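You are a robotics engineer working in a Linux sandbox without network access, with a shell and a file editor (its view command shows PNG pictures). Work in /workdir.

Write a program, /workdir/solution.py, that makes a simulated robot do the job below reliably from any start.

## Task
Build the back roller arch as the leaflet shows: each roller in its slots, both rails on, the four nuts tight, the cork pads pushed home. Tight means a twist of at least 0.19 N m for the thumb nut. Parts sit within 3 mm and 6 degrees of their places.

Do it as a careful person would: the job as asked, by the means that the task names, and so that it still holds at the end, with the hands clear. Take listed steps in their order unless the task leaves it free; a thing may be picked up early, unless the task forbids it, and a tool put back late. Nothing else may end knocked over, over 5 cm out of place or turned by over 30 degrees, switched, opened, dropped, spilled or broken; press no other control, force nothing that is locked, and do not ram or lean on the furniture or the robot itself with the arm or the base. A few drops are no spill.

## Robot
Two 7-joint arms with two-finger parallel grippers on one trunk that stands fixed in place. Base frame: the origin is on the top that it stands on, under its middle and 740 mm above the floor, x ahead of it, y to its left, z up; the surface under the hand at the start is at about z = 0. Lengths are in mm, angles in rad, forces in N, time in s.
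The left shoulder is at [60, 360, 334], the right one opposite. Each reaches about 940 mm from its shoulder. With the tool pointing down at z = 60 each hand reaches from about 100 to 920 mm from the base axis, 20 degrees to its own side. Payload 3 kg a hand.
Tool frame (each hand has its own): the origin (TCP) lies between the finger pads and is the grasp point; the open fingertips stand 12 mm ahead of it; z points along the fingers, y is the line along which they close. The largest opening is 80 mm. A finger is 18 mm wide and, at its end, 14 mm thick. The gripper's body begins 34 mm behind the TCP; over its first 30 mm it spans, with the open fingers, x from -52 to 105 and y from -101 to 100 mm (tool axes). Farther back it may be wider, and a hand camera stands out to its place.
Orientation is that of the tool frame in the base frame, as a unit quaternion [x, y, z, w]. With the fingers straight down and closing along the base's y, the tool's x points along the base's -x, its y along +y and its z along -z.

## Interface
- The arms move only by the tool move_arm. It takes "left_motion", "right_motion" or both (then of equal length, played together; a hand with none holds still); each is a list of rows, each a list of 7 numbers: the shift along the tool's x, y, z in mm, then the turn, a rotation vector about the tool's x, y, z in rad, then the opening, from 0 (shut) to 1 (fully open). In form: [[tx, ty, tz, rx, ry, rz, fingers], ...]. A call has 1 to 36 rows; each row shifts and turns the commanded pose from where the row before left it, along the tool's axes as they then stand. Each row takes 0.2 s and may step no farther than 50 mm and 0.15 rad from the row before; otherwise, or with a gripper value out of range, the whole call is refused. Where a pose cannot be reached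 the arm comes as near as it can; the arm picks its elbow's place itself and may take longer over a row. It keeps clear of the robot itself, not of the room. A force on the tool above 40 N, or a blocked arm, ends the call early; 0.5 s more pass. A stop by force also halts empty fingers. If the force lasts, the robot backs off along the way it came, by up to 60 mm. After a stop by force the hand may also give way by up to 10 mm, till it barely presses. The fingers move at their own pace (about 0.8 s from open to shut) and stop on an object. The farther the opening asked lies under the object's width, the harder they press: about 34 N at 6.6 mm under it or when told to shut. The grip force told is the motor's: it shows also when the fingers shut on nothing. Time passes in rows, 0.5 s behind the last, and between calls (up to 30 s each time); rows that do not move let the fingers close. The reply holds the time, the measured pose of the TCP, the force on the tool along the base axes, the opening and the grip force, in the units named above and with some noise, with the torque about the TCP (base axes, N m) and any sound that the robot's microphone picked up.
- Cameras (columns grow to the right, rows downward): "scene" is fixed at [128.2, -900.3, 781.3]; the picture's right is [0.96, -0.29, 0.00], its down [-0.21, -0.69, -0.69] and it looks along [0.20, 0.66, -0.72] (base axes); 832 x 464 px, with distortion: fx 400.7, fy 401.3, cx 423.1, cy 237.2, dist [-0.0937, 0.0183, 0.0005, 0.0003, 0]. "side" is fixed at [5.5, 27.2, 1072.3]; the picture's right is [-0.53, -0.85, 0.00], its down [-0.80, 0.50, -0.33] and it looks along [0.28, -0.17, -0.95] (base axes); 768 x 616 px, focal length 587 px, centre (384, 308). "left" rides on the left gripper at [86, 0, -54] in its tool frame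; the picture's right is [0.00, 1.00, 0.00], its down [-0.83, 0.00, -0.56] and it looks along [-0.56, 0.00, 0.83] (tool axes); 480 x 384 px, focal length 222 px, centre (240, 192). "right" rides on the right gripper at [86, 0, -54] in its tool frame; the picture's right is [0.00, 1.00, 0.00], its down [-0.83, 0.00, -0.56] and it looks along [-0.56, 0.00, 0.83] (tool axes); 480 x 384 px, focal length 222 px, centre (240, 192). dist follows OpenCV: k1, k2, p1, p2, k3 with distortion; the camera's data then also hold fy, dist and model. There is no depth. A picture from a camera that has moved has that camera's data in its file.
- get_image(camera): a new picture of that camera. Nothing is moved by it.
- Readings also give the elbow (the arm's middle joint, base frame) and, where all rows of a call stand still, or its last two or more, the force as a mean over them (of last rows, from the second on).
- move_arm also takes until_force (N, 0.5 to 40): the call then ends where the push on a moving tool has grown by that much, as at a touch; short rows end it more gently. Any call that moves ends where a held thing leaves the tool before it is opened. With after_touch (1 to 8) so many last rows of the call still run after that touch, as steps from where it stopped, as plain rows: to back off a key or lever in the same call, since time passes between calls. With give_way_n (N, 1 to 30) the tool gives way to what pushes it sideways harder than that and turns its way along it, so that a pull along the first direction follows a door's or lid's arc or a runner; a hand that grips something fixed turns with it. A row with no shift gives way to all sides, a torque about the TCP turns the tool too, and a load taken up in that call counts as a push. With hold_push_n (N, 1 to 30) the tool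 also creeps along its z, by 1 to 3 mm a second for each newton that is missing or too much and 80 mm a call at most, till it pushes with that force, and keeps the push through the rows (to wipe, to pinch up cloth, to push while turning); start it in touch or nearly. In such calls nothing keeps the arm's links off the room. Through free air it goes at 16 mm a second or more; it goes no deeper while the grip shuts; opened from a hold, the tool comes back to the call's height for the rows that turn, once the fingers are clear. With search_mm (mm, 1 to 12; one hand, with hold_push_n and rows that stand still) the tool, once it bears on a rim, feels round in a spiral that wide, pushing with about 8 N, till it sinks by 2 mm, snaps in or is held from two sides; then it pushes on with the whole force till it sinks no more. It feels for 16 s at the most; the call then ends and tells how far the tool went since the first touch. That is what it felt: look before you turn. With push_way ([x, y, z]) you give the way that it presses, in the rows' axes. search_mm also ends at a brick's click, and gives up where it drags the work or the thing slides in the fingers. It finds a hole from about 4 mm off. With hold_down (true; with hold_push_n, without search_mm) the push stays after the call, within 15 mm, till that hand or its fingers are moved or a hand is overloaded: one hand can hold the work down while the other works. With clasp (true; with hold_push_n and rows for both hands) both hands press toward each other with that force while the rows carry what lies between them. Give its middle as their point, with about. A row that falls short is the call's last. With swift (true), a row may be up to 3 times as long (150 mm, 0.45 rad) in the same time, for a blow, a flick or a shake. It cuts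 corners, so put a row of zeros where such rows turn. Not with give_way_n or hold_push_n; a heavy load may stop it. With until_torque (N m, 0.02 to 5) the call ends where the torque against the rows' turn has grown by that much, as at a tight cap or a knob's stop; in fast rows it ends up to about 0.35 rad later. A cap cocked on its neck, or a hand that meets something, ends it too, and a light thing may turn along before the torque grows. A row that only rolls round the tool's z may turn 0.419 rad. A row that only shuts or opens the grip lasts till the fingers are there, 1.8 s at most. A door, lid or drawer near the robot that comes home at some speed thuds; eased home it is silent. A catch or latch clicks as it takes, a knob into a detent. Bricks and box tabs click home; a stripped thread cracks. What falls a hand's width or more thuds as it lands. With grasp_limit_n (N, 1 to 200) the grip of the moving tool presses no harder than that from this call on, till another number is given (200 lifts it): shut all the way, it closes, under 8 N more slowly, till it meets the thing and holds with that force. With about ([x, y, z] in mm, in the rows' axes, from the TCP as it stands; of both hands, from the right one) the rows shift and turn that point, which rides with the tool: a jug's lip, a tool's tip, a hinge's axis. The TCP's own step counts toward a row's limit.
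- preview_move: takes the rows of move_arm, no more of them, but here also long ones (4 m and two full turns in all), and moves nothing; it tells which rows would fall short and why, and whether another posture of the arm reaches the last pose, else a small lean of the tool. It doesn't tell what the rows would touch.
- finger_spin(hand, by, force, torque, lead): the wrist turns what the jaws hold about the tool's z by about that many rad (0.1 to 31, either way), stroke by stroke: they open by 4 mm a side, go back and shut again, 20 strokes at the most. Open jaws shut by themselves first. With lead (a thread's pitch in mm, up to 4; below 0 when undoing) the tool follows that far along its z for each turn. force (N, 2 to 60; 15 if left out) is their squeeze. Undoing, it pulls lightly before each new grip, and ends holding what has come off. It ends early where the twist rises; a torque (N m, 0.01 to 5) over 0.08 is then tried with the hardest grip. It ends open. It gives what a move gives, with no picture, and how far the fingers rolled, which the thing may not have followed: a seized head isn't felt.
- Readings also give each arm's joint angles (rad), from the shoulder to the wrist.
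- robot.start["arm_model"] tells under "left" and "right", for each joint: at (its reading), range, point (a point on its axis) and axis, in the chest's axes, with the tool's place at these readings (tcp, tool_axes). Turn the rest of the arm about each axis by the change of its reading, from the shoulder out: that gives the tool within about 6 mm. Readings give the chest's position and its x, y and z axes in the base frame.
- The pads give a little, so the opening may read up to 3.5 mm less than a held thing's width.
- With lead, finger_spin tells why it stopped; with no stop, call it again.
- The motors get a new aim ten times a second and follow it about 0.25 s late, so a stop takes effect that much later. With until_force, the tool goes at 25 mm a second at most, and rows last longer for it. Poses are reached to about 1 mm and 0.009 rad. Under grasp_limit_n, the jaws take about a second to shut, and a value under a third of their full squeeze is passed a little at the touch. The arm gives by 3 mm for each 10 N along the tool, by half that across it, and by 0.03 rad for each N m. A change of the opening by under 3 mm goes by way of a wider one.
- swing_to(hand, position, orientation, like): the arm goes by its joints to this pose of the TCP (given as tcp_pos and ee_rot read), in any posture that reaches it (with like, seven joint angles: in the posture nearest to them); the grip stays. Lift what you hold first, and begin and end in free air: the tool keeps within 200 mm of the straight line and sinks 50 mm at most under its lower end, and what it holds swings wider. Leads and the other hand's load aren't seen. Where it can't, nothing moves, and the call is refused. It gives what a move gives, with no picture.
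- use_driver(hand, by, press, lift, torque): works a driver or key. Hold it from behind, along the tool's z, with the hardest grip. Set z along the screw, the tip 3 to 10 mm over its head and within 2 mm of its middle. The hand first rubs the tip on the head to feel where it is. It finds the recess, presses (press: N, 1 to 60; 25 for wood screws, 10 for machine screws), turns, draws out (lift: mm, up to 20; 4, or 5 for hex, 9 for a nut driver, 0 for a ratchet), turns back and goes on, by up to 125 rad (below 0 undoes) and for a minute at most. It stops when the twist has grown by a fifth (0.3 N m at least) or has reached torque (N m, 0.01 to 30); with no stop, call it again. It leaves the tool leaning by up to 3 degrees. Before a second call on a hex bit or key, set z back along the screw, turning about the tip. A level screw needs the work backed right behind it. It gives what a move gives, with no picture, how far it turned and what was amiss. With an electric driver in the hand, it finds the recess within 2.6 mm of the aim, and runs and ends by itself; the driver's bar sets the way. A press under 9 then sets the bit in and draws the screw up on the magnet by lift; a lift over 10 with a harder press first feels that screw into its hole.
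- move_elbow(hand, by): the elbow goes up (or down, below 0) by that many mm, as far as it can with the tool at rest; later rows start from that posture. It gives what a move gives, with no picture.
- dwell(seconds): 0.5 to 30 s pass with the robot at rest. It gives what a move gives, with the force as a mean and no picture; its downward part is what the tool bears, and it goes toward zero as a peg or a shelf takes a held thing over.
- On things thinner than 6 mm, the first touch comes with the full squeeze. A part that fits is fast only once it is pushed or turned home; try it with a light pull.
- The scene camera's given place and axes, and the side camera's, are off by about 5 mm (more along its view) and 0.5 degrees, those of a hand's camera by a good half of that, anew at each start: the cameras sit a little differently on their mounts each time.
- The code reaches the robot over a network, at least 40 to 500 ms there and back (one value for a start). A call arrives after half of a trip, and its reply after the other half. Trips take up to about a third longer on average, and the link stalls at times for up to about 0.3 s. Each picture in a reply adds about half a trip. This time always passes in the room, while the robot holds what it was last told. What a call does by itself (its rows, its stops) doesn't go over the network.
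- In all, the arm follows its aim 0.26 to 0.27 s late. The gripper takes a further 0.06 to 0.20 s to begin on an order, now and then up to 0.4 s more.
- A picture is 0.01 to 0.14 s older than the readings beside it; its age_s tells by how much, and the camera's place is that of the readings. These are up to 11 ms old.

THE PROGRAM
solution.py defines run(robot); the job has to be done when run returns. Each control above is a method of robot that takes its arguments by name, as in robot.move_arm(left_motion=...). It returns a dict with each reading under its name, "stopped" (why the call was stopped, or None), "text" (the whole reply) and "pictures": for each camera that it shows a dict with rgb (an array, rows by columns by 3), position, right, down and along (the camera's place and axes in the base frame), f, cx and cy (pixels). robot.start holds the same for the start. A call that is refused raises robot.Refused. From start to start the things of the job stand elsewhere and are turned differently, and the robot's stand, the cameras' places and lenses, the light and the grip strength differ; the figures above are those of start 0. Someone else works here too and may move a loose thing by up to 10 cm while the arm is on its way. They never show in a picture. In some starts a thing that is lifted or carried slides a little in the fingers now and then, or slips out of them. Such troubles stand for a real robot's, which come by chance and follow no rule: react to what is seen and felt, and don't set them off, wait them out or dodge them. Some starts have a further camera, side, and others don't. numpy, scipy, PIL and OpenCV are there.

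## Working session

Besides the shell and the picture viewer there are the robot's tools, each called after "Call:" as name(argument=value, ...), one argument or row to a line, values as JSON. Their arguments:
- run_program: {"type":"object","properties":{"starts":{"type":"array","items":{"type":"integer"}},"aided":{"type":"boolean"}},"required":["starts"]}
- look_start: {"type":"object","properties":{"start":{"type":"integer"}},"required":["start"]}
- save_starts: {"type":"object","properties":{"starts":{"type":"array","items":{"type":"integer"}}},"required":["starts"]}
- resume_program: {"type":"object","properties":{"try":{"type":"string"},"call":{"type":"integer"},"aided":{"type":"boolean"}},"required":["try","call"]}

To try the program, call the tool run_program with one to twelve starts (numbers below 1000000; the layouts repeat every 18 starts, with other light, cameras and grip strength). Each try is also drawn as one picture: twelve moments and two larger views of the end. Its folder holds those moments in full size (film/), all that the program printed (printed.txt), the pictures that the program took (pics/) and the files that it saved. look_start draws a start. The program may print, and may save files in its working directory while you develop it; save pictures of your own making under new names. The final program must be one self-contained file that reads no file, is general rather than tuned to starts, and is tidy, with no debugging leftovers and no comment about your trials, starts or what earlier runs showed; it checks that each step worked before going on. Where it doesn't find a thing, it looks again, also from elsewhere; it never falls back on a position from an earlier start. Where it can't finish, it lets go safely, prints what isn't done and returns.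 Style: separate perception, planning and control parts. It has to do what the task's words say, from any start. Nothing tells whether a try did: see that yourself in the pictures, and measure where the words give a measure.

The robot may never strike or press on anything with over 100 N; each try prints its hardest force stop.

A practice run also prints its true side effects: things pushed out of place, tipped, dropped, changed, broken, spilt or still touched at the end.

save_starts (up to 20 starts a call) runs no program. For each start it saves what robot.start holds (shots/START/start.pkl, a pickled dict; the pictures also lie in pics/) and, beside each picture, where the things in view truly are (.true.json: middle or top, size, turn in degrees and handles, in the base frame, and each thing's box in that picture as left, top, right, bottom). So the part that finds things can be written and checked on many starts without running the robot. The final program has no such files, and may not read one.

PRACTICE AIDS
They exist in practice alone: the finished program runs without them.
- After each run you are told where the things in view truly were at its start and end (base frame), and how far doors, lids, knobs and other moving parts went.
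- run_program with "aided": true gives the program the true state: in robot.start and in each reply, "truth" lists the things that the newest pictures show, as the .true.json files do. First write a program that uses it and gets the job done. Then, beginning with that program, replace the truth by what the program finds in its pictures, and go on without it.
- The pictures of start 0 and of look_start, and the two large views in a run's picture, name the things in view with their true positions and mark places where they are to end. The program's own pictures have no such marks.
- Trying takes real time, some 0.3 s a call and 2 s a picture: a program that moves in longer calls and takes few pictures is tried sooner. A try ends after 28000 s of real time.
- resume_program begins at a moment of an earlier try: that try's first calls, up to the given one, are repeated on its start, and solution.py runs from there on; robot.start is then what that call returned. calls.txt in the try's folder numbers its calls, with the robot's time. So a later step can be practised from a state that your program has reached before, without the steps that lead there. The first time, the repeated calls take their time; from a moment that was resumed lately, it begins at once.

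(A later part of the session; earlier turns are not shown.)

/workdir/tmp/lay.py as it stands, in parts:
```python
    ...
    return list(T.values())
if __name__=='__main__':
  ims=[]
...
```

View /workdir/tmp/lay.png

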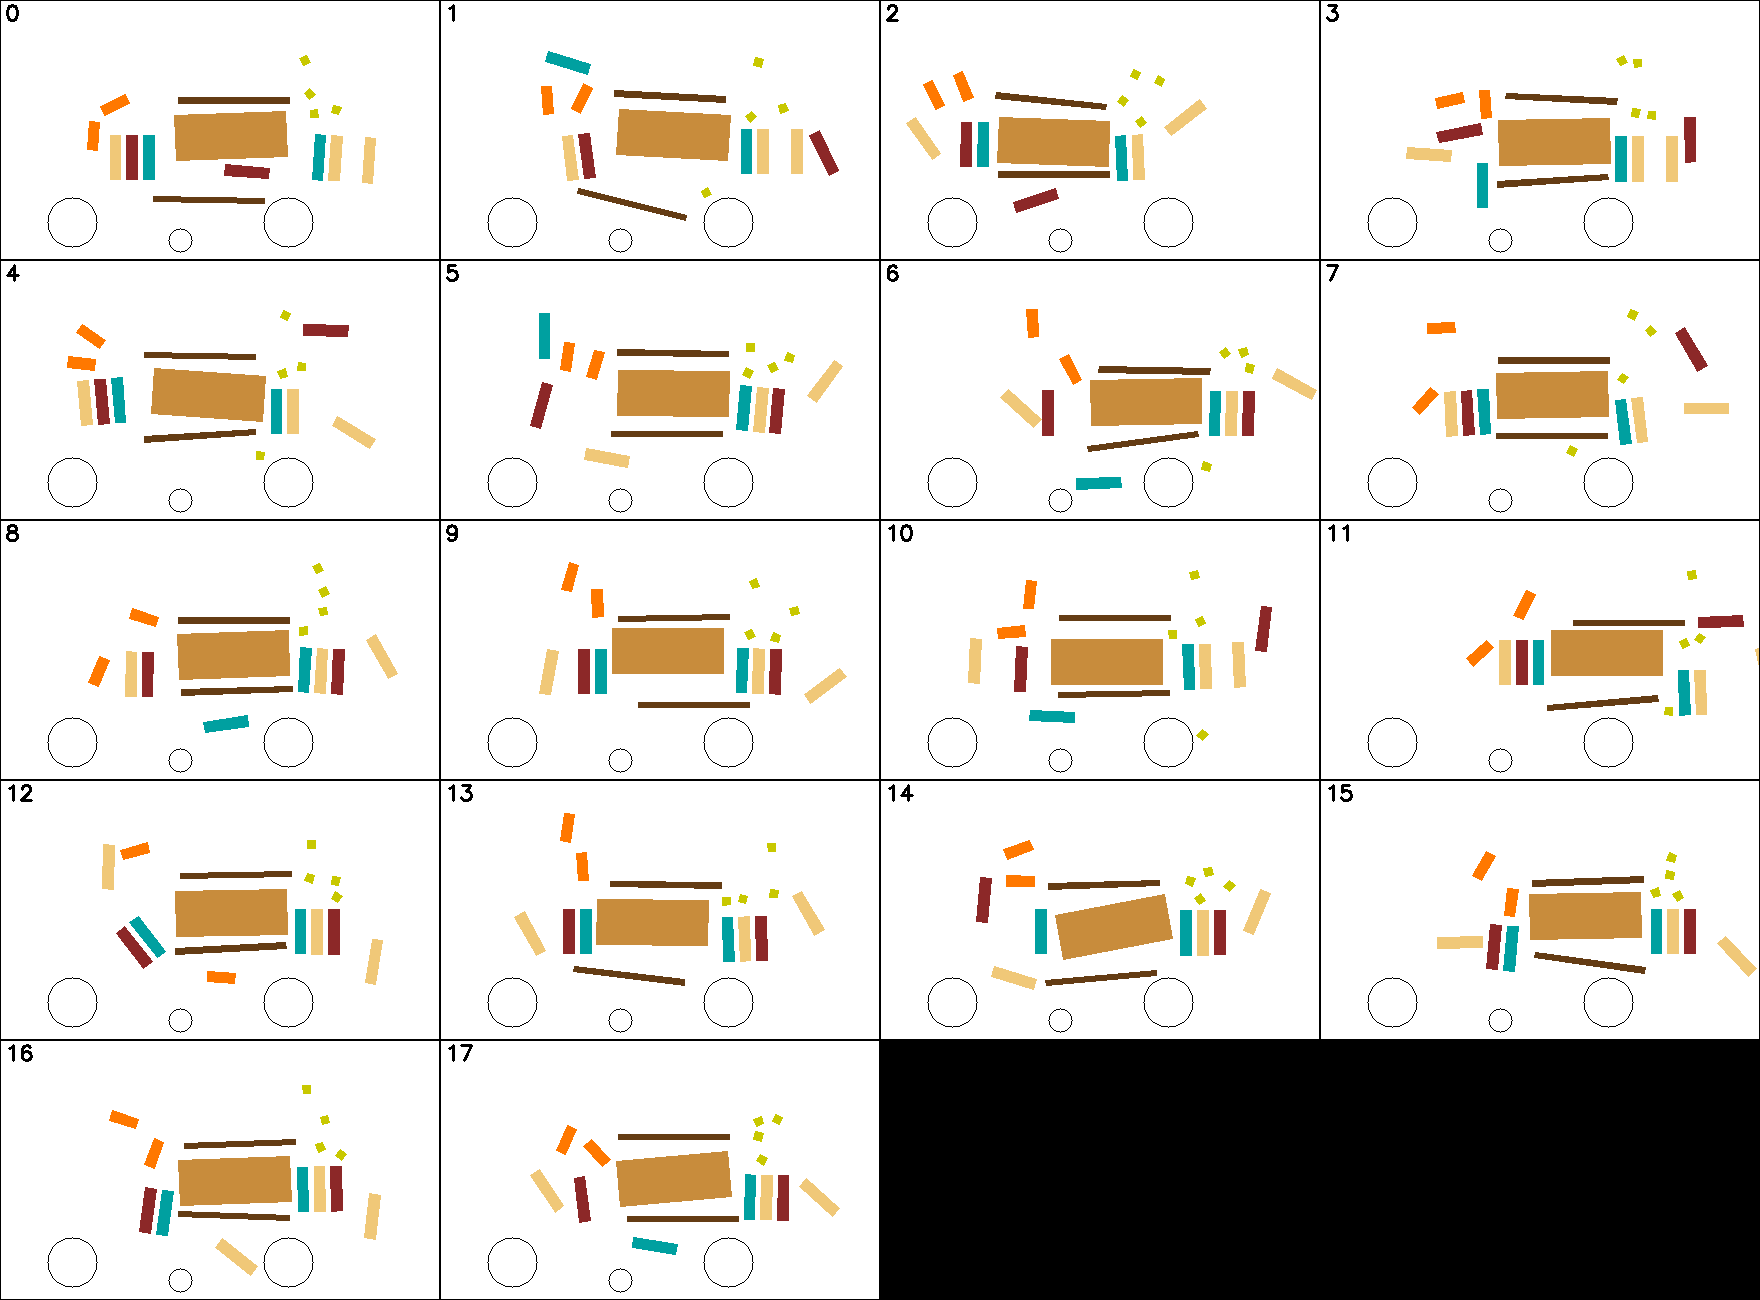

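View /workdir/tmp/side1.png

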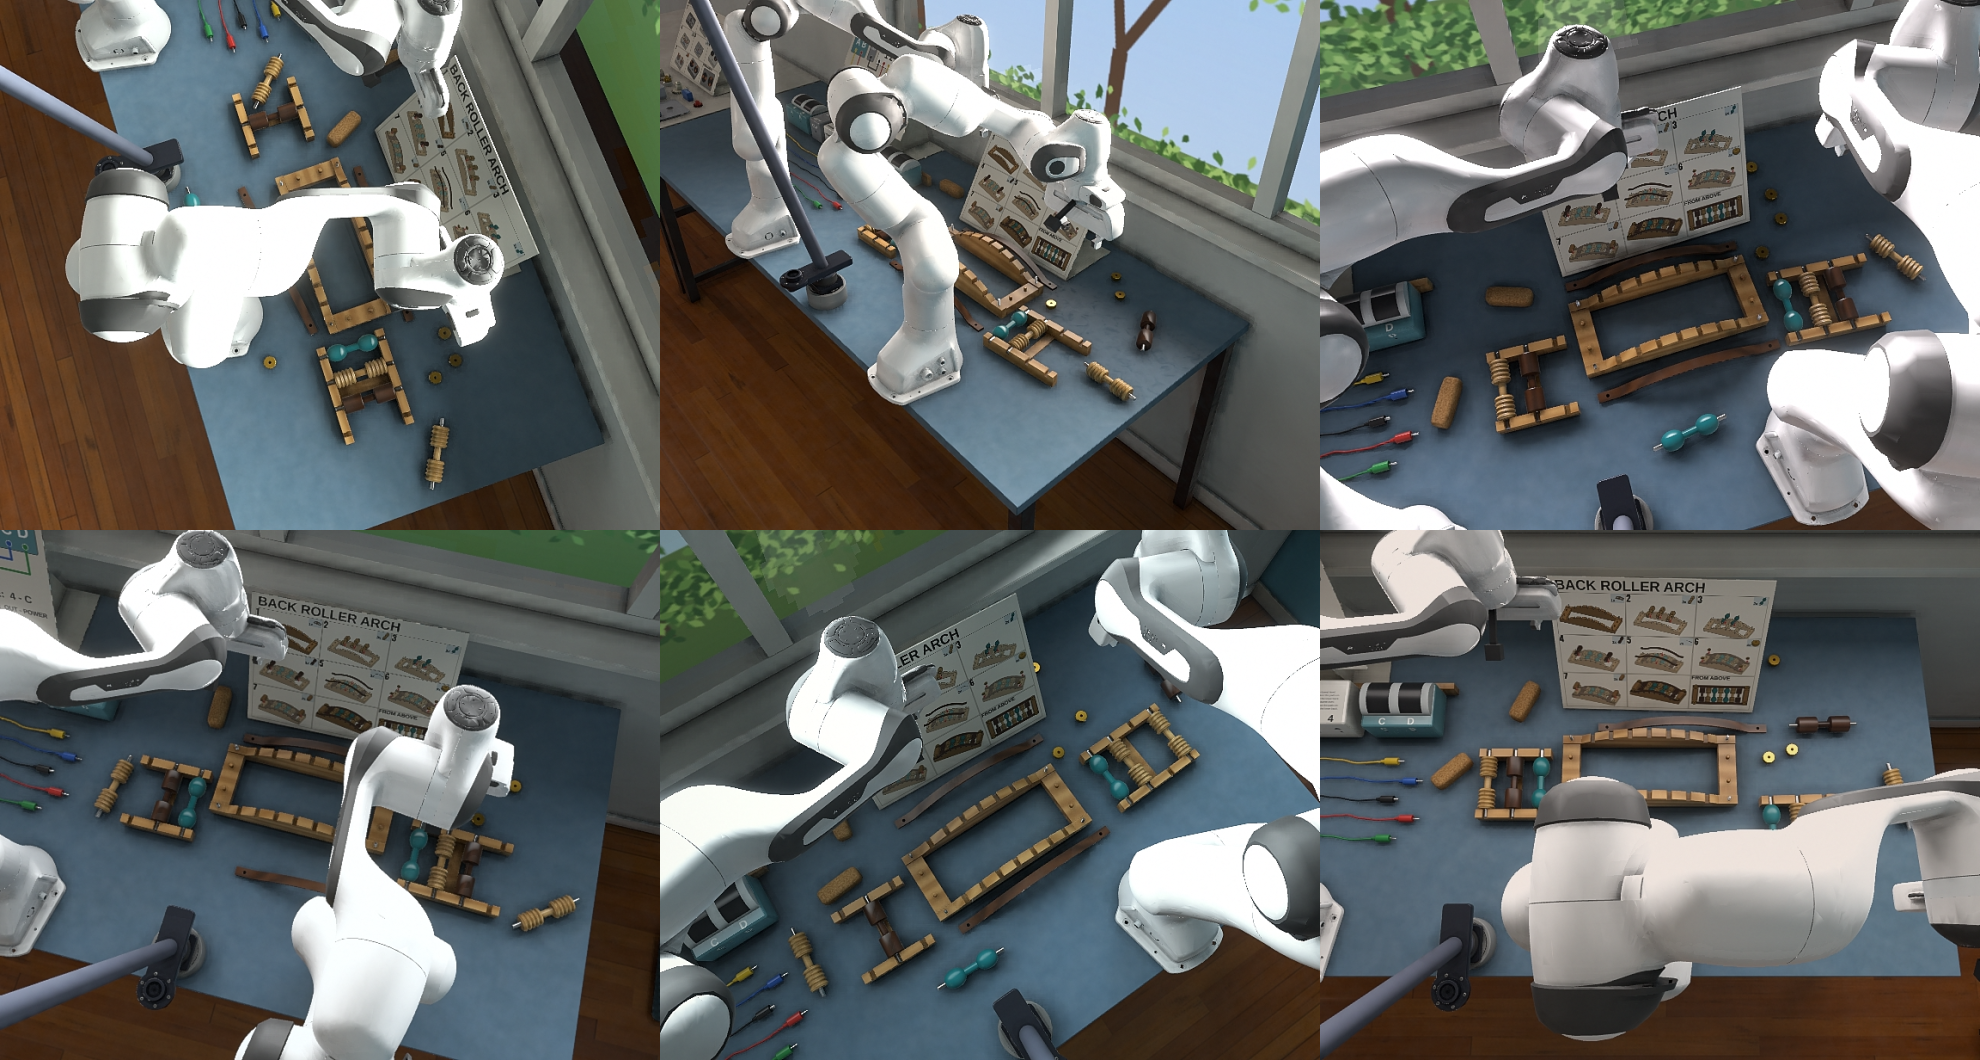

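View /workdir/tmp/side2.png

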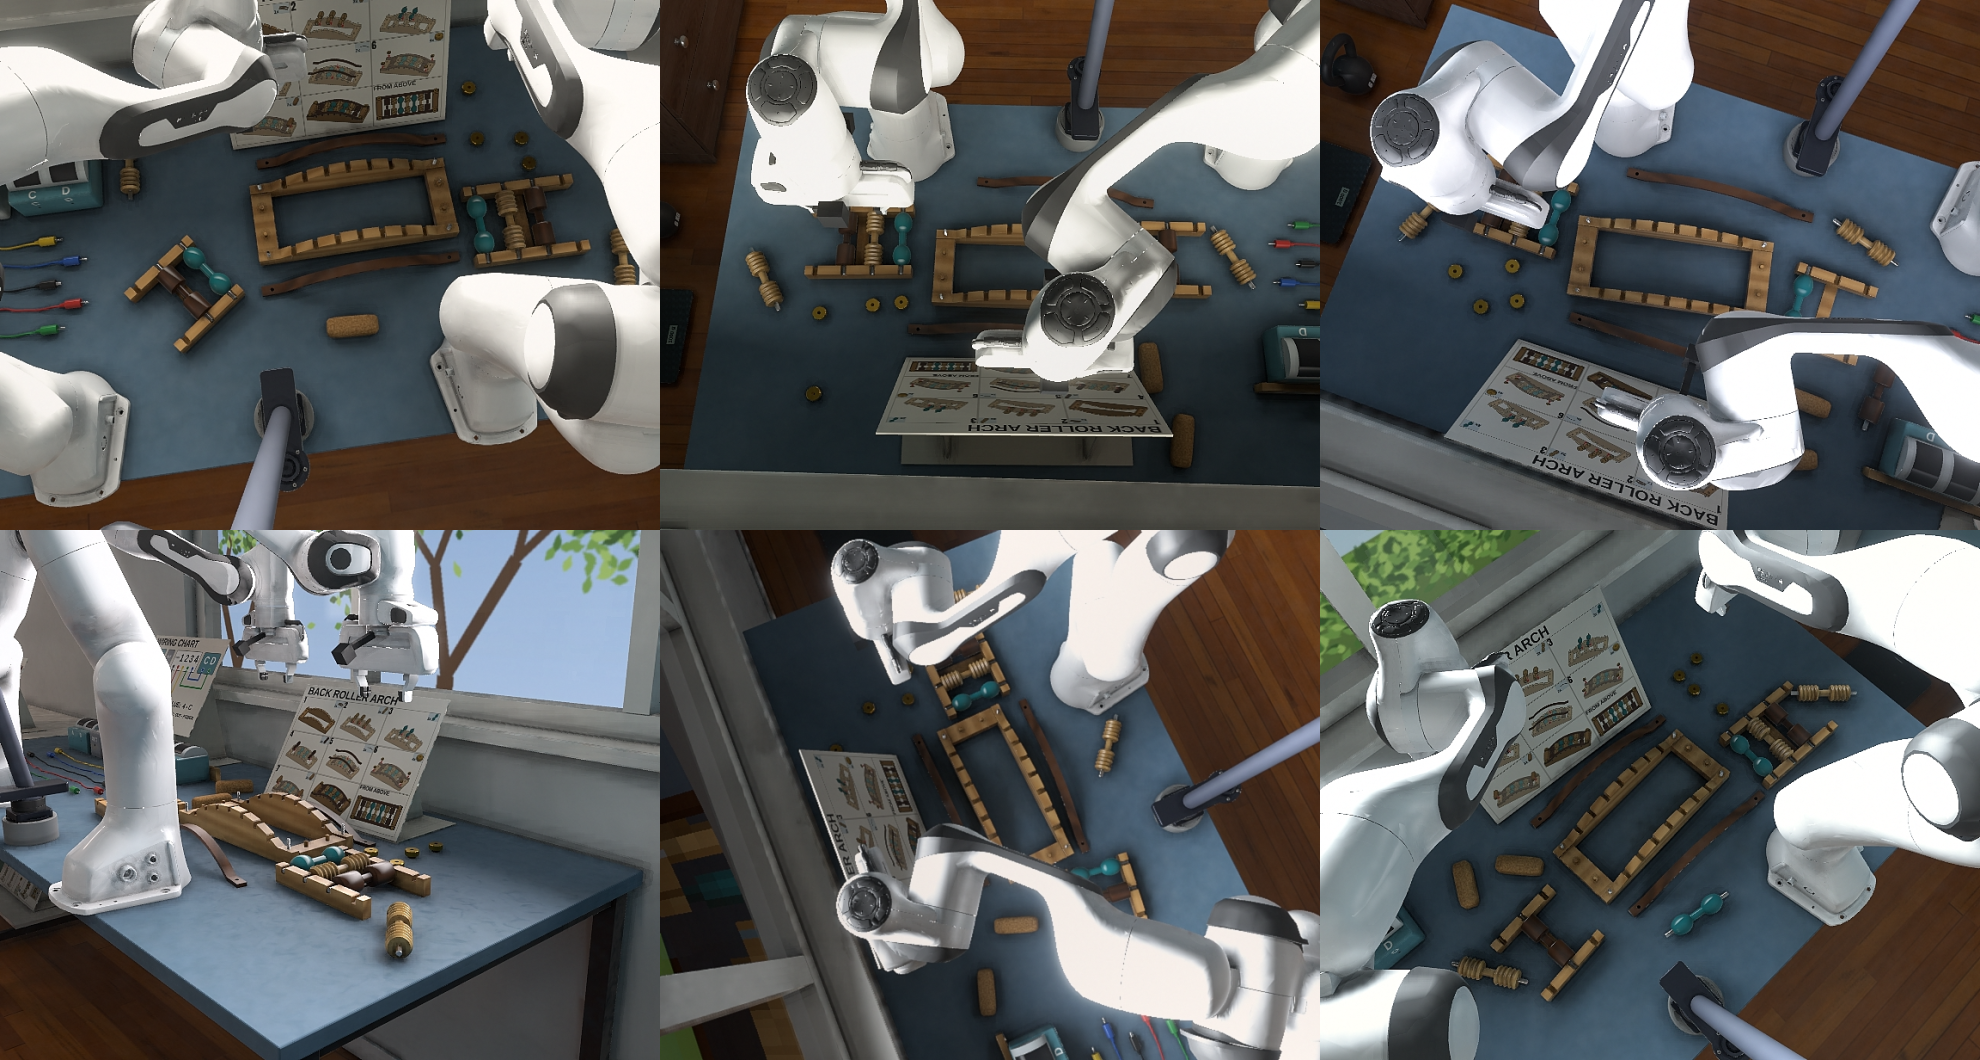

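```bash
cd /workdir; mkdir -p dev; cat > dev/base0.py <<'E'
import numpy as np, time, pickle
from scipy.spatial.transform import Rotation as Rot

DOWN = np.diag([-1.0, 1.0, -1.0])
def rz(a): return Rot.from_rotvec([0,0,a]).as_matrix()
def ry(a): return Rot.from_rotvec([0,a,0]).as_matrix()
def rx(a): return Rot.from_rotvec([a,0,0]).as_matrix()
def tool(yaw=0.0, pitch=0.0): return rz(np.radians(yaw)) @ ry(np.radians(pitch)) @ DOWN

class Bot:
    def __init__(s, robot):
        s.r=robot; s.last=robot.start; s.open={'left':1.0,'right':1.0}; s.log=[]
    def pose(s,h):
        return np.array(s.last[h+'_tcp_pos'],float), Rot.from_quat(s.last[h+'_ee_rot']).as_matrix()
    def rows(s,h,p,R,step=45,rstep=0.14,op=None):
        p0,R0=s.pose(h)
        rv=Rot.from_matrix(R0.T@R).as_rotvec()
        n=int(max(1,np.ceil(np.linalg.norm(p-p0)/step),np.ceil(np.linalg.norm(rv)/rstep)))
        out=[]
        for i in range(n):
            Ri=R0@Rot.from_rotvec(rv*i/n).as_matrix()
            out.append([*map(float,Ri.T@(p-p0)/n),*map(float,rv/n),s.open[h]])
        return out
    def go(s,h,p,R=None,step=45,**k):
        p=np.array(p,float)
        if R is None: R=s.pose(h)[1]
        rows=s.rows(h,p,R,step)
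        for i in range(0,len(rows),36):
            t=time.time()
            s.last=s.r.move_arm(**{h+'_motion':rows[i:i+36]},**k)
            if s.last['stopped']: print('STOP',s.last['stopped']); break
        q,Q=s.pose(h)
        print(h,'t',s.last['t'],'to',p.round(1),'err',(q-p).round(1),Rot.from_matrix(R.T@Q).as_rotvec().round(4),'F',s.last[h+'_force'],'q',s.last[h+'_joint angles'],list(s.last.get('pictures',{})),round(time.time()-t,2))
        return s.last
    def grip(s,h,mm,n=1,**k):
        s.open[h]=mm/80
        s.last=s.r.move_arm(**{h+'_motion':[[0,0,0,0,0,0,mm/80]]*n},**k)
        print(h,'grip',mm,'gap',s.last[h+'_finger_gap'],s.last[h+'_gripper_force'],'F',s.last[h+'_force'],'t',s.last['t'],s.last['stopped'])
        return s.last
    def pic(s,c,tag=''):
        t=time.time()
        r=s.r.get_image(camera=c); s.last=r
        s.log.append(dict(r,tag=tag,cam=c))
        return r
    def save(s):
        pickle.dump(s.log,open('log.pkl','wb'))
E
cat dev/base0.py - > solution.py <<'E'

def run(robot):
    b=Bot(robot)
    print([a for a in dir(robot) if not a.startswith('_')])
    b.go('left',[400,330,330],tool(0,20))
    print(b.last['text']); print(list(b.last))
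    r=b.pic('left'); print(r['text'])
    b.go('left',[330,170,200],tool(0,20)); b.pic('left')
    b.go('left',[290,160,100],tool(0,20)); b.pic('left')
    b.go('left',[275,160,100],tool(-90,0)); b.pic('left')
    b.go('left',[275,215,70],tool(-90,0)); b.pic('left')
    b.go('left',[275,103,70],tool(-90,0)); b.pic('left')
    b.go('left',[449,217,120],tool(-64,0)); b.pic('left')
    b.go('left',[449,217,55],tool(-64,0)); b.pic('left')
    b.go('left',[449,217,55],tool(26,0)); b.pic('left')
    b.go('left',[400,330,330],tool(0,0))
    b.go('right',[330,-170,250],tool(0,30)); b.pic('right')
    b.go('right',[350,-170,150],tool(0,10)); b.pic('right')
    b.go('right',[300,-170,130],tool(0,0)); b.pic('right')
    b.go('right',[350,-300,110],tool(0,0)); b.pic('right')
    b.go('right',[354,-340,80],tool(92,0)); b.pic('right')
    b.go('right',[288,-342,70],tool(92,0)); b.pic('right')
    b.go('right',[288,-342,70],tool(2,0)); b.pic('right')
    b.go('right',[433,-521,120],tool(0,0)); b.pic('right')
    b.go('right',[487,-432,35],tool(45,0)); b.pic('right')
    b.go('right',[487,-432,16],tool(45,0)); b.pic('right')
    b.grip('right',0); b.pic('right')
    b.go('right',[487,-432,150],tool(45,0)); b.pic('right')
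    print(b.last['text'])
    b.save()
E
```

```text
(no output)
```

Call:
run_program(
  starts=[0],
  aided=true,
)

```text
start 0: the program crashed; ended at 3 s after 2 calls; force stops 0; side effects: none; picture: runs/002_start0/film.png
truly, at the start (base frame, mm): arch frame middle [348.0, -170.0, 37.0], turned -88.0 degrees; smooth roller middle [275.0, 159.0, 24.0], turned -90.0 degrees; ridged roller middle [275.0, 215.0, 24.0], turned -90.0 degrees; ball roller middle [275.0, -463.0, 24.0], turned -94.0 degrees; ridged roller middle [272.0, -518.0, 24.0], turned -94.0 degrees; ball roller middle [275.0, 103.0, 24.0], turned -90.0 degrees; ridged roller middle [265.0, -630.0, 24.0], turned -94.0 degrees; smooth roller middle [228.0, -224.0, 18.0], turned 175.0 degrees; curved rail middle [134.0, -98.0, 26.0], turned -91.0 degrees; cork pad middle [347.0, 288.0, 14.0], turned 86.0 degrees; curved rail middle [465.0, -180.0, 26.0], turned -90.0 degrees; cork pad middle [449.0, 217.0, 14.0], turned 26.0 degrees; thumb nut middle [421.0, -448.0, 8.0], turned 95.0 degrees; thumb nut middle [433.0, -521.0, 8.0], turned 73.0 degrees; thumb nut middle [598.0, -417.0, 8.0], turned -152.0 degrees; thumb nut middle [487.0, -432.0, 8.0], turned -139.0 degrees
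truly, at the end (base frame, mm): arch frame middle [348.0, -170.0, 37.0], turned -88.0 degrees; smooth roller middle [275.0, 159.0, 24.0], turned -90.0 degrees; ridged roller middle [275.0, 215.0, 24.0], turned -90.0 degrees; ball roller middle [275.0, -463.0, 24.0], turned -94.0 degrees; ridged roller middle [272.0, -518.0, 24.0], turned -94.0 degrees; ball roller middle [275.0, 103.0, 24.0], turned -90.0 degrees; ridged roller middle [265.0, -630.0, 24.0], turned -94.0 degrees; smooth roller middle [228.0, -224.0, 18.0], turned 175.0 degrees; curved rail middle [134.0, -98.0, 26.0], turned -91.0 degrees; cork pad middle [347.0, 288.0, 14.0], turned 86.0 degrees; curved rail middle [465.0, -180.0, 26.0], turned -90.0 degrees; cork pad middle [449.0, 217.0, 14.0], turned 26.0 degrees; thumb nut middle [421.0, -448.0, 8.0], turned 95.0 degrees; thumb nut middle [433.0, -521.0, 8.0], turned 73.0 degrees; thumb nut middle [598.0, -417.0, 8.0], turned -152.0 degrees; thumb nut middle [487.0, -432.0, 8.0], turned -139.0 degrees
['Refused', 'start']
left t 2.8 to [400. 330. 330.] err [ 0.7  1.7 -1.2] [ 0.0036 -0.0013  0.0027] F [0.5, 0.1, 0.5] q [0.368, -0.424, -0.276, 2.456, -0.061, 1.442, 0.154] [] 1.06
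t: 2.8
left_tcp_pos: [400.7, 331.7, 328.8]
left_ee_rot: [0.001, 0.985, -0.002, -0.173]
left_force: [0.5, 0.1, 0.5]
left_wrist_torque: [0.01, 0.01, 0.0]
left_finger_gap: 80.0
left_gripper_force: 0.1
left_joint angles: [0.368, -0.424, -0.276, 2.456, -0.061, 1.442, 0.154]
left_elbow: [16.2, 402.3, 653.4]
right_tcp_pos: [444.8, -537.9, 323.1]
right_ee_rot: [0.0, 1.0, 0.0, 0.0]
right_force: [0.0, 0.5, 0.5]
right_wrist_torque: [0.02, -0.02, 0.03]
right_finger_gap: 80.0
right_gripper_force: 0.0
right_joint angles: [-0.447, -0.363, 0.014, 2.478, 0.005, 1.026, -0.438]
right_elbow: [32.1, -345.7, 659.0]
left joints allow a turn about the tool's z of: [4.887, -2.094]
chest position: [0.1, 0.1, 333.9]
chest axes: [[1.0, 0.0001, 0.0], [-0.0001, 1.0, 0.0], [0.0, 0.0, 1.0]]
['stopped', 'text', 't', 'left_tcp_pos', 'left_ee_rot', 'left_force', 'left_wrist_torque', 'left_finger_gap', 'left_gripper_force', 'left_joint angles', 'left_elbow', 'right_tcp_pos', 'right_ee_rot', 'right_force', 'right_wrist_torque', 'right_finger_gap', 'right_gripper_force', 'right_joint angles', 'right_elbow', "left joints allow a turn about the tool's z of", 'chest position', 'chest axes', 'truth', 'pictures']
taken
Traceback (most recent call last):
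  File "solution.py", line 54, in run
    b.go('left',[330,170,200],tool(0,20)); b.pic('left')
    ~~~~^^^^^^^^^^^^^^^^^^^^^^^^^^^^^^^^^
  File "solution.py", line 27, in go
    rows=s.rows(h,p,R,step)
  File "solution.py", line 16, in rows
    p0,R0=s.pose(h)
          ~~~~~~^^^
  File "solution.py", line 14, in pose
    return np.array(s.last[h+'_tcp_pos'],float), Rot.from_quat(s.last[h+'_ee_rot']).as_matrix()
                    ~~~~~~^^^^^^^^^^^^^^
KeyError: 'left_tcp_pos'
```

```bash
cd /workdir; sed -i 's/r=s.r.get_image(camera=c); s.last=r/r=s.r.get_image(camera=c)/; s/s.log.append(dict(r,tag=tag,cam=c))/s.log.append(dict(r,tag=tag,cam=c,last=s.last))/' dev/base0.py solution.py; sed -i "s/print(b.last\['text'\]); print(list(b.last))//; s/print(r\['text'\])/print(list(r))/" solution.py
```

```text
(no output)
```

Call:
run_program(
  starts=[0],
  aided=true,
)

```text
start 0: the program ran to its end; ended at 43 s after 43 calls; force stops 0; side effects: ra nut11 is still touched; picture: runs/003_start0/film.png
truly, at the start (base frame, mm): arch frame middle [348.0, -170.0, 37.0], turned -88.0 degrees; smooth roller middle [275.0, 159.0, 24.0], turned -90.0 degrees; ridged roller middle [275.0, 215.0, 24.0], turned -90.0 degrees; ball roller middle [275.0, -463.0, 24.0], turned -94.0 degrees; ridged roller middle [272.0, -518.0, 24.0], turned -94.0 degrees; ball roller middle [275.0, 103.0, 24.0], turned -90.0 degrees; ridged roller middle [265.0, -630.0, 24.0], turned -94.0 degrees; smooth roller middle [228.0, -224.0, 18.0], turned 175.0 degrees; curved rail middle [134.0, -98.0, 26.0], turned -91.0 degrees; cork pad middle [347.0, 288.0, 14.0], turned 86.0 degrees; curved rail middle [465.0, -180.0, 26.0], turned -90.0 degrees; cork pad middle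 [449.0, 217.0, 14.0], turned 26.0 degrees; thumb nut middle [421.0, -448.0, 8.0], turned 95.0 degrees; thumb nut middle [433.0, -521.0, 8.0], turned 73.0 degrees; thumb nut middle [598.0, -417.0, 8.0], turned -152.0 degrees; thumb nut middle [487.0, -432.0, 8.0], turned -139.0 degrees
truly, at the end (base frame, mm): arch frame middle [348.0, -170.0, 37.0], turned -88.0 degrees; smooth roller middle [275.0, 159.0, 24.0], turned -90.0 degrees; ridged roller middle [275.0, 215.0, 24.0], turned -90.0 degrees; ball roller middle [275.0, -463.0, 24.0], turned -94.0 degrees; ridged roller middle [272.0, -518.0, 24.0], turned -94.0 degrees; ball roller middle [275.0, 103.0, 24.0], turned -90.0 degrees; ridged roller middle [265.0, -630.0, 24.0], turned -94.0 degrees; smooth roller middle [228.0, -224.0, 18.0], turned 175.0 degrees; curved rail middle [134.0, -98.0, 26.0], turned -91.0 degrees; cork pad middle [347.0, 288.0, 14.0], turned 86.0 degrees; curved rail middle [465.0, -180.0, 26.0], turned -90.0 degrees; cork pad middle [449.0, 217.0, 14.0], turned 26.0 degrees; thumb nut middle [421.0, -448.0, 8.0], turned 95.0 degrees; thumb nut middle [433.0, -521.0, 8.0], turned 73.0 degrees; thumb nut middle [598.0, -417.0, 8.0], turned -152.0 degrees; thumb nut middle [487.0, -431.0, 141.0], turned -139.0 degrees
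0.293, 0.536, 2.541, 0.354, 1.367, 0.253] [] 0.94
right t 25.4 to [ 350. -170.  150.] err [ 1.9 -1.2  3.5] [-0.0043  0.0037  0.0036] F [0.3, 0.0, 0.1] q [-0.049, -0.215, 0.63, 2.775, 0.342, 0.719, 0.288] [] 0.48
right t 26.5 to [ 300. -170.  130.] err [-2.7  1.   0.8] [ 0.004 -0.006 -0.002] F [0.4, 0.0, -0.2] q [0.12, -0.335, 0.719, 3.004, 0.513, 0.443, 0.339] [] 0.41
right t 28.0 to [ 350. -300.  110.] err [-0.7 -0.5 -0.9] [-0.008  0.004  0.004] F [-0.9, -0.3, 0.1] q [-0.391, -0.243, 0.763, 3.025, 0.552, 0.34, -0.166] [] 0.55
right t 31.1 to [ 354. -340.   80.] err [ 0.   0.  -1.8] [-0.0014 -0.0014 -0.0047] F [-0.4, 0.7, 0.0] q [-0.579, -0.052, 0.721, 3.032, 0.237, 0.155, -1.703] [] 0.9
right t 34.0 to [ 288. -342.   70.] err [18.3  2.3  2.7] [0.0028 0.0029 0.0038] F [0.2, 0.4, 0.3] q [-1.035, -0.611, 1.639, 3.033, 1.485, 0.607, -2.449] [] 0.94
right t 35.3 to [ 288. -342.   70.] err [16.7  1.   1.2] [ 0.0064  0.0023 -1.3077] F [0.0, -0.7, 0.5] q [-1.019, -0.782, 1.681, 3.033, 1.569, 0.77, -2.204] [] 0.52
right t 38.0 to [ 433. -521.  120.] err [ 1.3 -1.1 -1.4] [-0.008  0.008  0.006] F [0.2, 0.9, 0.2] q [-1.93, -0.941, 1.667, 2.583, 1.267, 1.011, -1.244] [] 1.18
right t 39.8 to [ 487. -432.   35.] err [-1.7 -0.5  0.3] [ 0.0092  0.0038 -0.0068] F [-0.3, 0.7, 0.4] q [-1.955, -0.958, 2.002, 2.461, 1.44, 0.838, -1.878] [] 0.72
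right t 40.7 to [ 487. -432.   16.] err [-0.5  0.2 -0.5] [-0.0037 -0.0015 -0.005 ] F [0.1, -0.4, 0.3] q [-2.004, -0.986, 2.058, 2.431, 1.484, 0.836, -1.901] [] 0.25
right grip 0 gap 25.2 34.3 F [-0.1, 0.3, -0.2] t 42.0 None
right t 43.3 to [ 487. -432.  150.] err [-0.4  0.5 -0.4] [-0.0037 -0.0015 -0.0031] F [0.5, 0.1, -0.6] q [-1.7, -0.86, 1.607, 2.524, 1.134, 0.995, -1.724] [] 0.73
t: 43.3
left_tcp_pos: [399.3, 329.3, 329.7]
left_ee_rot: [0.001, 1.0, -0.001, -0.001]
left_force: [0.4, 0.1, -0.3]
left_wrist_torque: [0.0, 0.02, 0.01]
left_finger_gap: 80.0
left_gripper_force: 0.1
left_joint angles: [-0.813, -0.934, 0.78, 2.648, 0.625, 1.318, -0.461]
left_elbow: [-48.9, 162.3, 568.8]
right_tcp_pos: [486.6, -431.5, 149.6]
right_ee_rot: [-0.384, 0.923, 0.002, 0.0]
right_force: [0.5, 0.1, -0.6]
right_wrist_torque: [0.0, -0.01, 0.0]
right_finger_gap: 25.2
right_gripper_force: 34.4
right_joint angles: [-1.7, -0.86, 1.607, 2.524, 1.134, 0.995, -1.724]
right_elbow: [172.1, -134.1, 538.1]
right joints allow a turn about the tool's z of: [3.84, -3.491]
chest position: [0.1, 0.1, 333.9]
chest axes: [[1.0, 0.0, 0.0], [0.0, 1.0, 0.0], [0.0, 0.0, 1.0]]
```

```bash
cd /workdir; ls runs/003_start0 runs/003_start0/pics runs/003_start0/film | tr '\n' ' '; head -14 runs/003_start0/printed.txt; head -5 runs/003_start0/calls.txt | cut -c1-300; cat > tmp/mont.py <<'E'
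import sys,cv2,numpy as np
def mont(ims,out,cols=4,scale=1.0,labels=None):
    ims=[cv2.resize(i,None,fx=scale,fy=scale,interpolation=cv2.INTER_CUBIC if scale>1 else cv2.INTER_AREA) for i in ims]
    H=max(i.shape[0] for i in ims);W=max(i.shape[1] for i in ims)
    ims=[cv2.copyMakeBorder(i,0,H-i.shape[0],0,W-i.shape[1],0) for i in ims]
    for k,i in enumerate(ims): cv2.putText(i,str(labels[k] if labels else k),(4,16),0,0.5,(0,255,255),1)
    while len(ims)%cols: ims.append(ims[0]*0)
    cv2.imwrite(out,np.vstack([np.hstack(ims[k:k+cols]) for k in range(0,len(ims),cols)]))
if __name__=='__main__':
    fs=sys.argv[4:]
    mont([cv2.imread(f) for f in fs],sys.argv[1],int(sys.argv[2]),float(sys.argv[3]),[f.split('/')[-1] for f in fs])
E
python3 tmp/mont.py tmp/m.png 4 1 $(ls runs/003_start0/pics/*.png | grep -v 000_ | head -20)
```

```text
runs/003_start0: calls.txt film film.png log.pkl pics printed.txt solution.py  runs/003_start0/film: 00_0s.png 01_6s.png 02_6s.png 03_12s.png 04_19s.png 05_25s.png 06_25s.png 07_31s.png 08_38s.png 09_43s.png 10_43s.png 11_43s.png  runs/003_start0/pics: 000_left.json 000_left.png 000_right.json 000_right.png 000_scene.json 000_scene.png 000_side.json 000_side.png 002_left.json 002_left.png 004_left.json 004_left.png 007_left.json 007_left.png 009_left.json 009_left.png 011_left.json 011_left.png 014_left.json 014_left.png 016_left.json 016_left.png 018_left.json 018_left.png 021_left.json 021_left.png 024_right.json 024_right.png 027_right.json 027_right.png 029_right.json 029_right.png 031_right.json 031_right.png 034_right.json 034_right.png 036_right.json 036_right.png 038_right.json 038_right.png 041_right.json 041_right.png 043_right.json 043_right.png 045_right.json 045_right.png 047_right.json 047_right.png 050_right.json 050_right.png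 ['Refused', 'start']
left t 2.8 to [400. 330. 330.] err [ 0.1  1.2 -1.1] [ 0.002  -0.0013  0.0003] F [0.4, -0.1, 0.5] q [0.37, -0.426, -0.274, 2.457, -0.063, 1.442, 0.159] [] 0.79
['stopped', 'text', 'taken', 'truth', 'pictures']
left t 4.6 to [330. 170. 200.] err [-0.6 -1.4 -0.5] [-0.0039  0.0006 -0.0007] F [0.4, -0.2, -0.8] q [0.571, -0.269, -0.035, 2.704, 0.192, 1.019, 0.412] [] 0.49
left t 5.9 to [290. 160. 100.] err [ 0.2 -0.4 -0.1] [-0.0016  0.0006 -0.0023] F [0.2, 0.7, 0.9] q [0.634, -0.042, 0.017, 2.824, 0.339, 0.672, 0.354] [] 0.34
left t 9.5 to [275. 160. 100.] err [-0.8  0.2  0.6] [ 0.0028 -0.0057 -0.0028] F [-0.2, -0.7, 0.0] q [0.115, -0.206, 0.808, 3.032, 0.553, 0.291, -1.19] [] 0.89
left t 10.8 to [275. 215.  70.] err [-0.3  0.7  0.7] [ 0.0014 -0.0014  0.0028] F [-0.8, 0.3, -0.1] q [-0.632, -0.239, 1.595, 3.033, 1.178, 0.26, -1.773] [] 0.44
left t 12.1 to [275. 103.  70.] err [-1.6 -1.  -1.6] [-0.      0.0057  0.    ] F [0.4, 0.6, -0.6] q [-0.777, -0.405, 1.936, 2.808, 1.129, 0.417, -1.478] [] 0.45
left t 14.5 to [449. 217. 120.] err [1.8 0.  2. ] [ 0.0023 -0.0038  0.0029] F [-0.4, -0.5, -0.7] q [-1.253, -0.513, 1.738, 2.609, 0.923, 0.658, -1.419] [] 0.73
left t 16.4 to [449. 217.  55.] err [0.6 2.3 0.4] [-0.0083 -0.0019  0.0029] F [0.7, 0.5, -0.2] q [-1.557, -0.607, 2.108, 2.557, 1.171, 0.553, -1.585] [] 0.96
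left t 19.5 to [449. 217.  55.] err [ 0.7 -2.4  0.1] [-0.0009  0.0039 -0.0061] F [-0.2, -0.5, 0.8] q [-1.424, -0.784, 1.99, 2.531, 1.306, 0.733, -0.056] [] 1.54
left t 21.6 to [400. 330. 330.] err [-0.9 -1.3 -0.6] [ 0.002 -0.002  0.   ] F [0.4, 1.2, -0.9] q [-0.812, -0.937, 0.782, 2.649, 0.628, 1.316, -0.461] [] 0.86
right t 24.1 to [ 330. -170.  250.] err [ 0.7  0.7 -2.7] [ 0.0068 -0.0016 -0.0023] F [0.5, 0.8, -0.2] q [-0.061, -0.293, 0.536, 2.541, 0.354, 1.367, 0.253] [] 0.94
right t 25.4 to [ 350. -170.  150.] err [ 1.9 -1.2  3.5] [-0.0043  0.0037  0.0036] F [0.3, 0.0, 0.1] q [-0.049, -0.215, 0.63, 2.775, 0.342, 0.719, 0.288] [] 0.48
1 2.8 s move_arm
2 2.9 s get_image
3 4.6 s move_arm
4 4.7 s get_image
5 5.9 s move_arm
```

View /workdir/tmp/m.png

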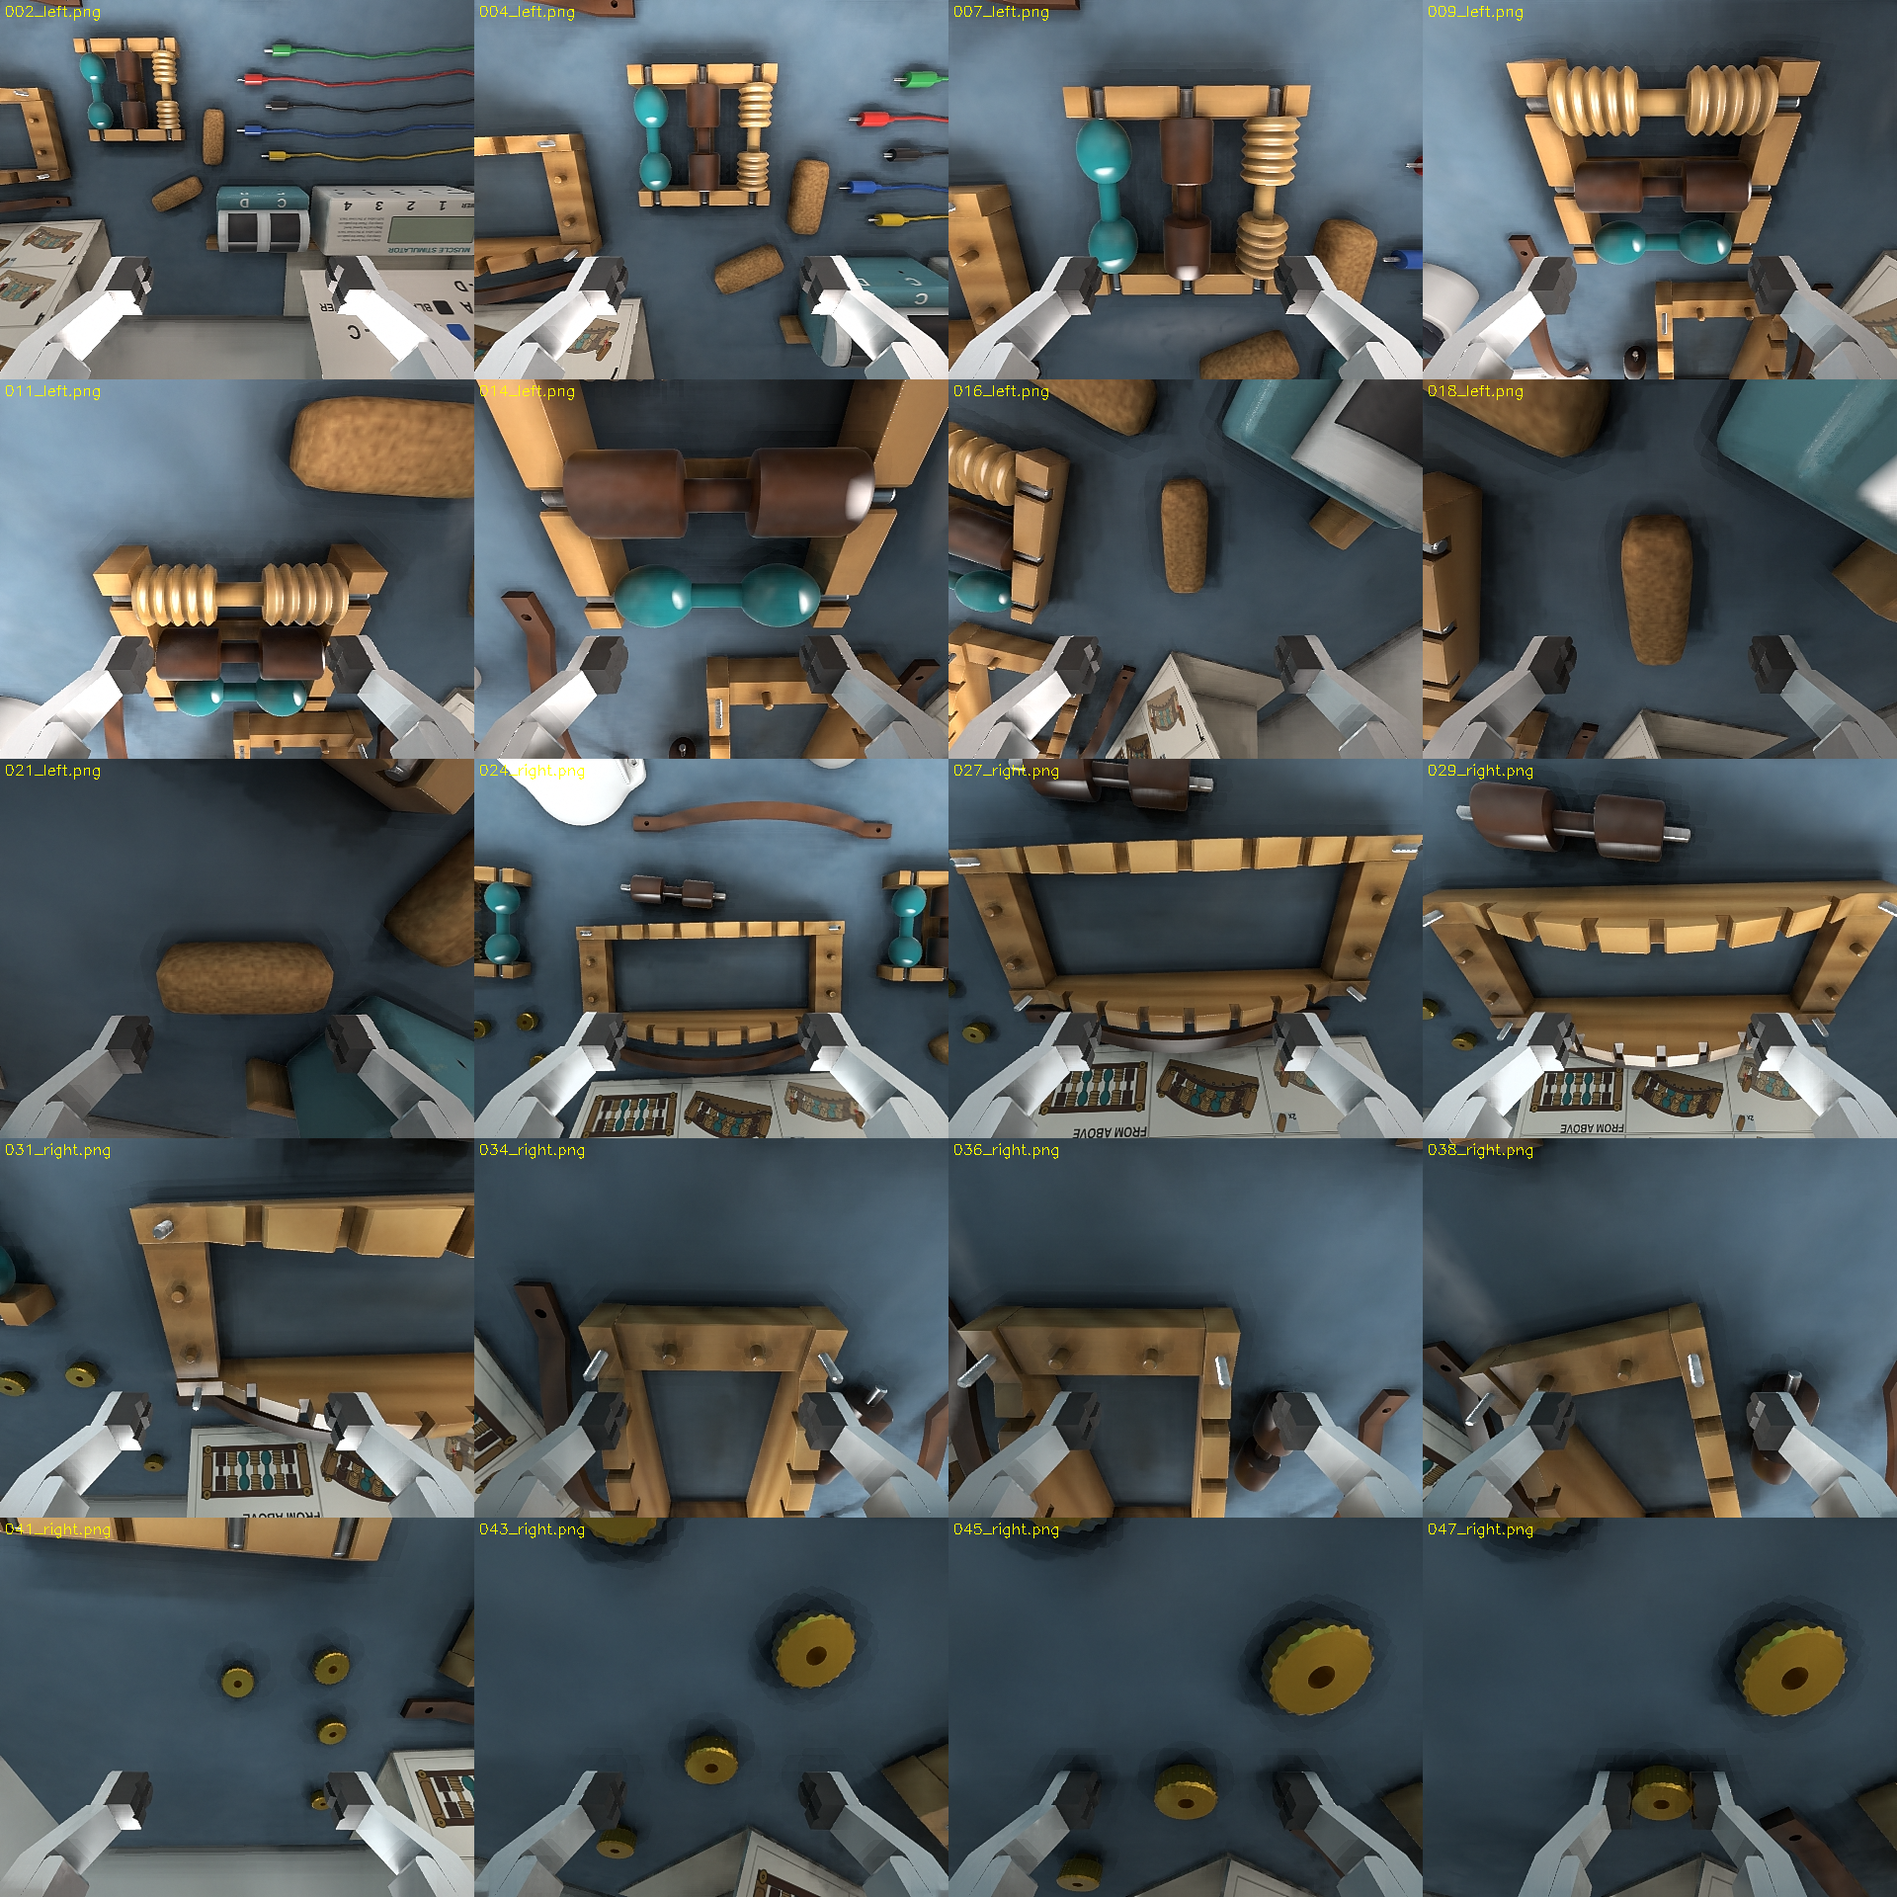

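```bash
cd /workdir; python3 tmp/mont.py tmp/m.png 2 2 runs/003_start0/pics/{031,034,029,036}_right.png; python3 - <<'E'
import pickle,numpy as np
from scipy.spatial.transform import Rotation as Rot
L=pickle.load(open('/workdir/runs/003_start0/log.pkl','rb'))
for l in L[::2]:
    c=l['cam'];p=l['pictures'][c]
    R=Rot.from_quat(l['last'][c+'_ee_rot']).as_matrix();t=np.array(l['last'][c+'_tcp_pos'])
    print(c,(R.T@(p['position']-t)).round(2),(R.T@p['along']).round(4),(R.T@p['right']).round(4),p['f'],l['taken'] if 0 else '')
print(L[0]['taken'],L[0]['truth'][:1])
E
```

```text
left [ 8.627e+01 -4.000e-02 -5.372e+01] [-0.5627  0.0011  0.8266] [ 9.e-04  1.e+00 -7.e-04] 222.4 
left [ 86.06   0.39 -53.56] [-5.627e-01 -1.000e-04  8.265e-01] [-1.3e-03  1.0e+00 -7.0e-04] 222.4 
left [ 86.42  -0.32 -53.72] [-0.5616  0.0009  0.8274] [ 0.0014  1.     -0.    ] 222.4 
left [ 8.674e+01 -3.000e-02 -5.373e+01] [-0.5622 -0.0009  0.827 ] [-1.e-03  1.e+00  4.e-04] 222.4 
left [ 8.630e+01 -5.000e-02 -5.356e+01] [-0.5621  0.0014  0.827 ] [ 5.0e-04  1.0e+00 -1.5e-03] 222.4 
right [ 86.07   0.72 -53.59] [-5.638e-01 -5.000e-04  8.259e-01] [-1.e-04  1.e+00  4.e-04] 222.4 
right [ 86.32   0.58 -53.25] [-5.631e-01  4.000e-04  8.263e-01] [-3.e-04  1.e+00 -6.e-04] 222.4 
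right [ 85.71  -0.69 -53.85] [-5.623e-01  8.000e-04  8.269e-01] [ 6.e-04  1.e+00 -6.e-04] 222.4 
right [ 86.24   0.42 -53.91] [-5.619e-01  5.000e-04  8.271e-01] [1.8e-03 1.0e+00 5.0e-04] 222.4 
right [ 85.69   0.13 -54.03] [-5.622e-01  5.000e-04  8.270e-01] [ 1.e-04  1.e+00 -4.e-04] 222.4 
right [ 8.569e+01 -3.000e-02 -5.333e+01] [-5.618e-01 -3.000e-04  8.273e-01] [-8.e-04  1.e+00 -3.e-04] 222.4 
 [{'name': 'arch frame', 'centre': [348.0, -170.0, 37.0], 'size': [370.0, 150.0, 75.0], 'yaw': -88.0, 'tilt': 0, 'foot_top_z': [0.0, 75.0]}]
```

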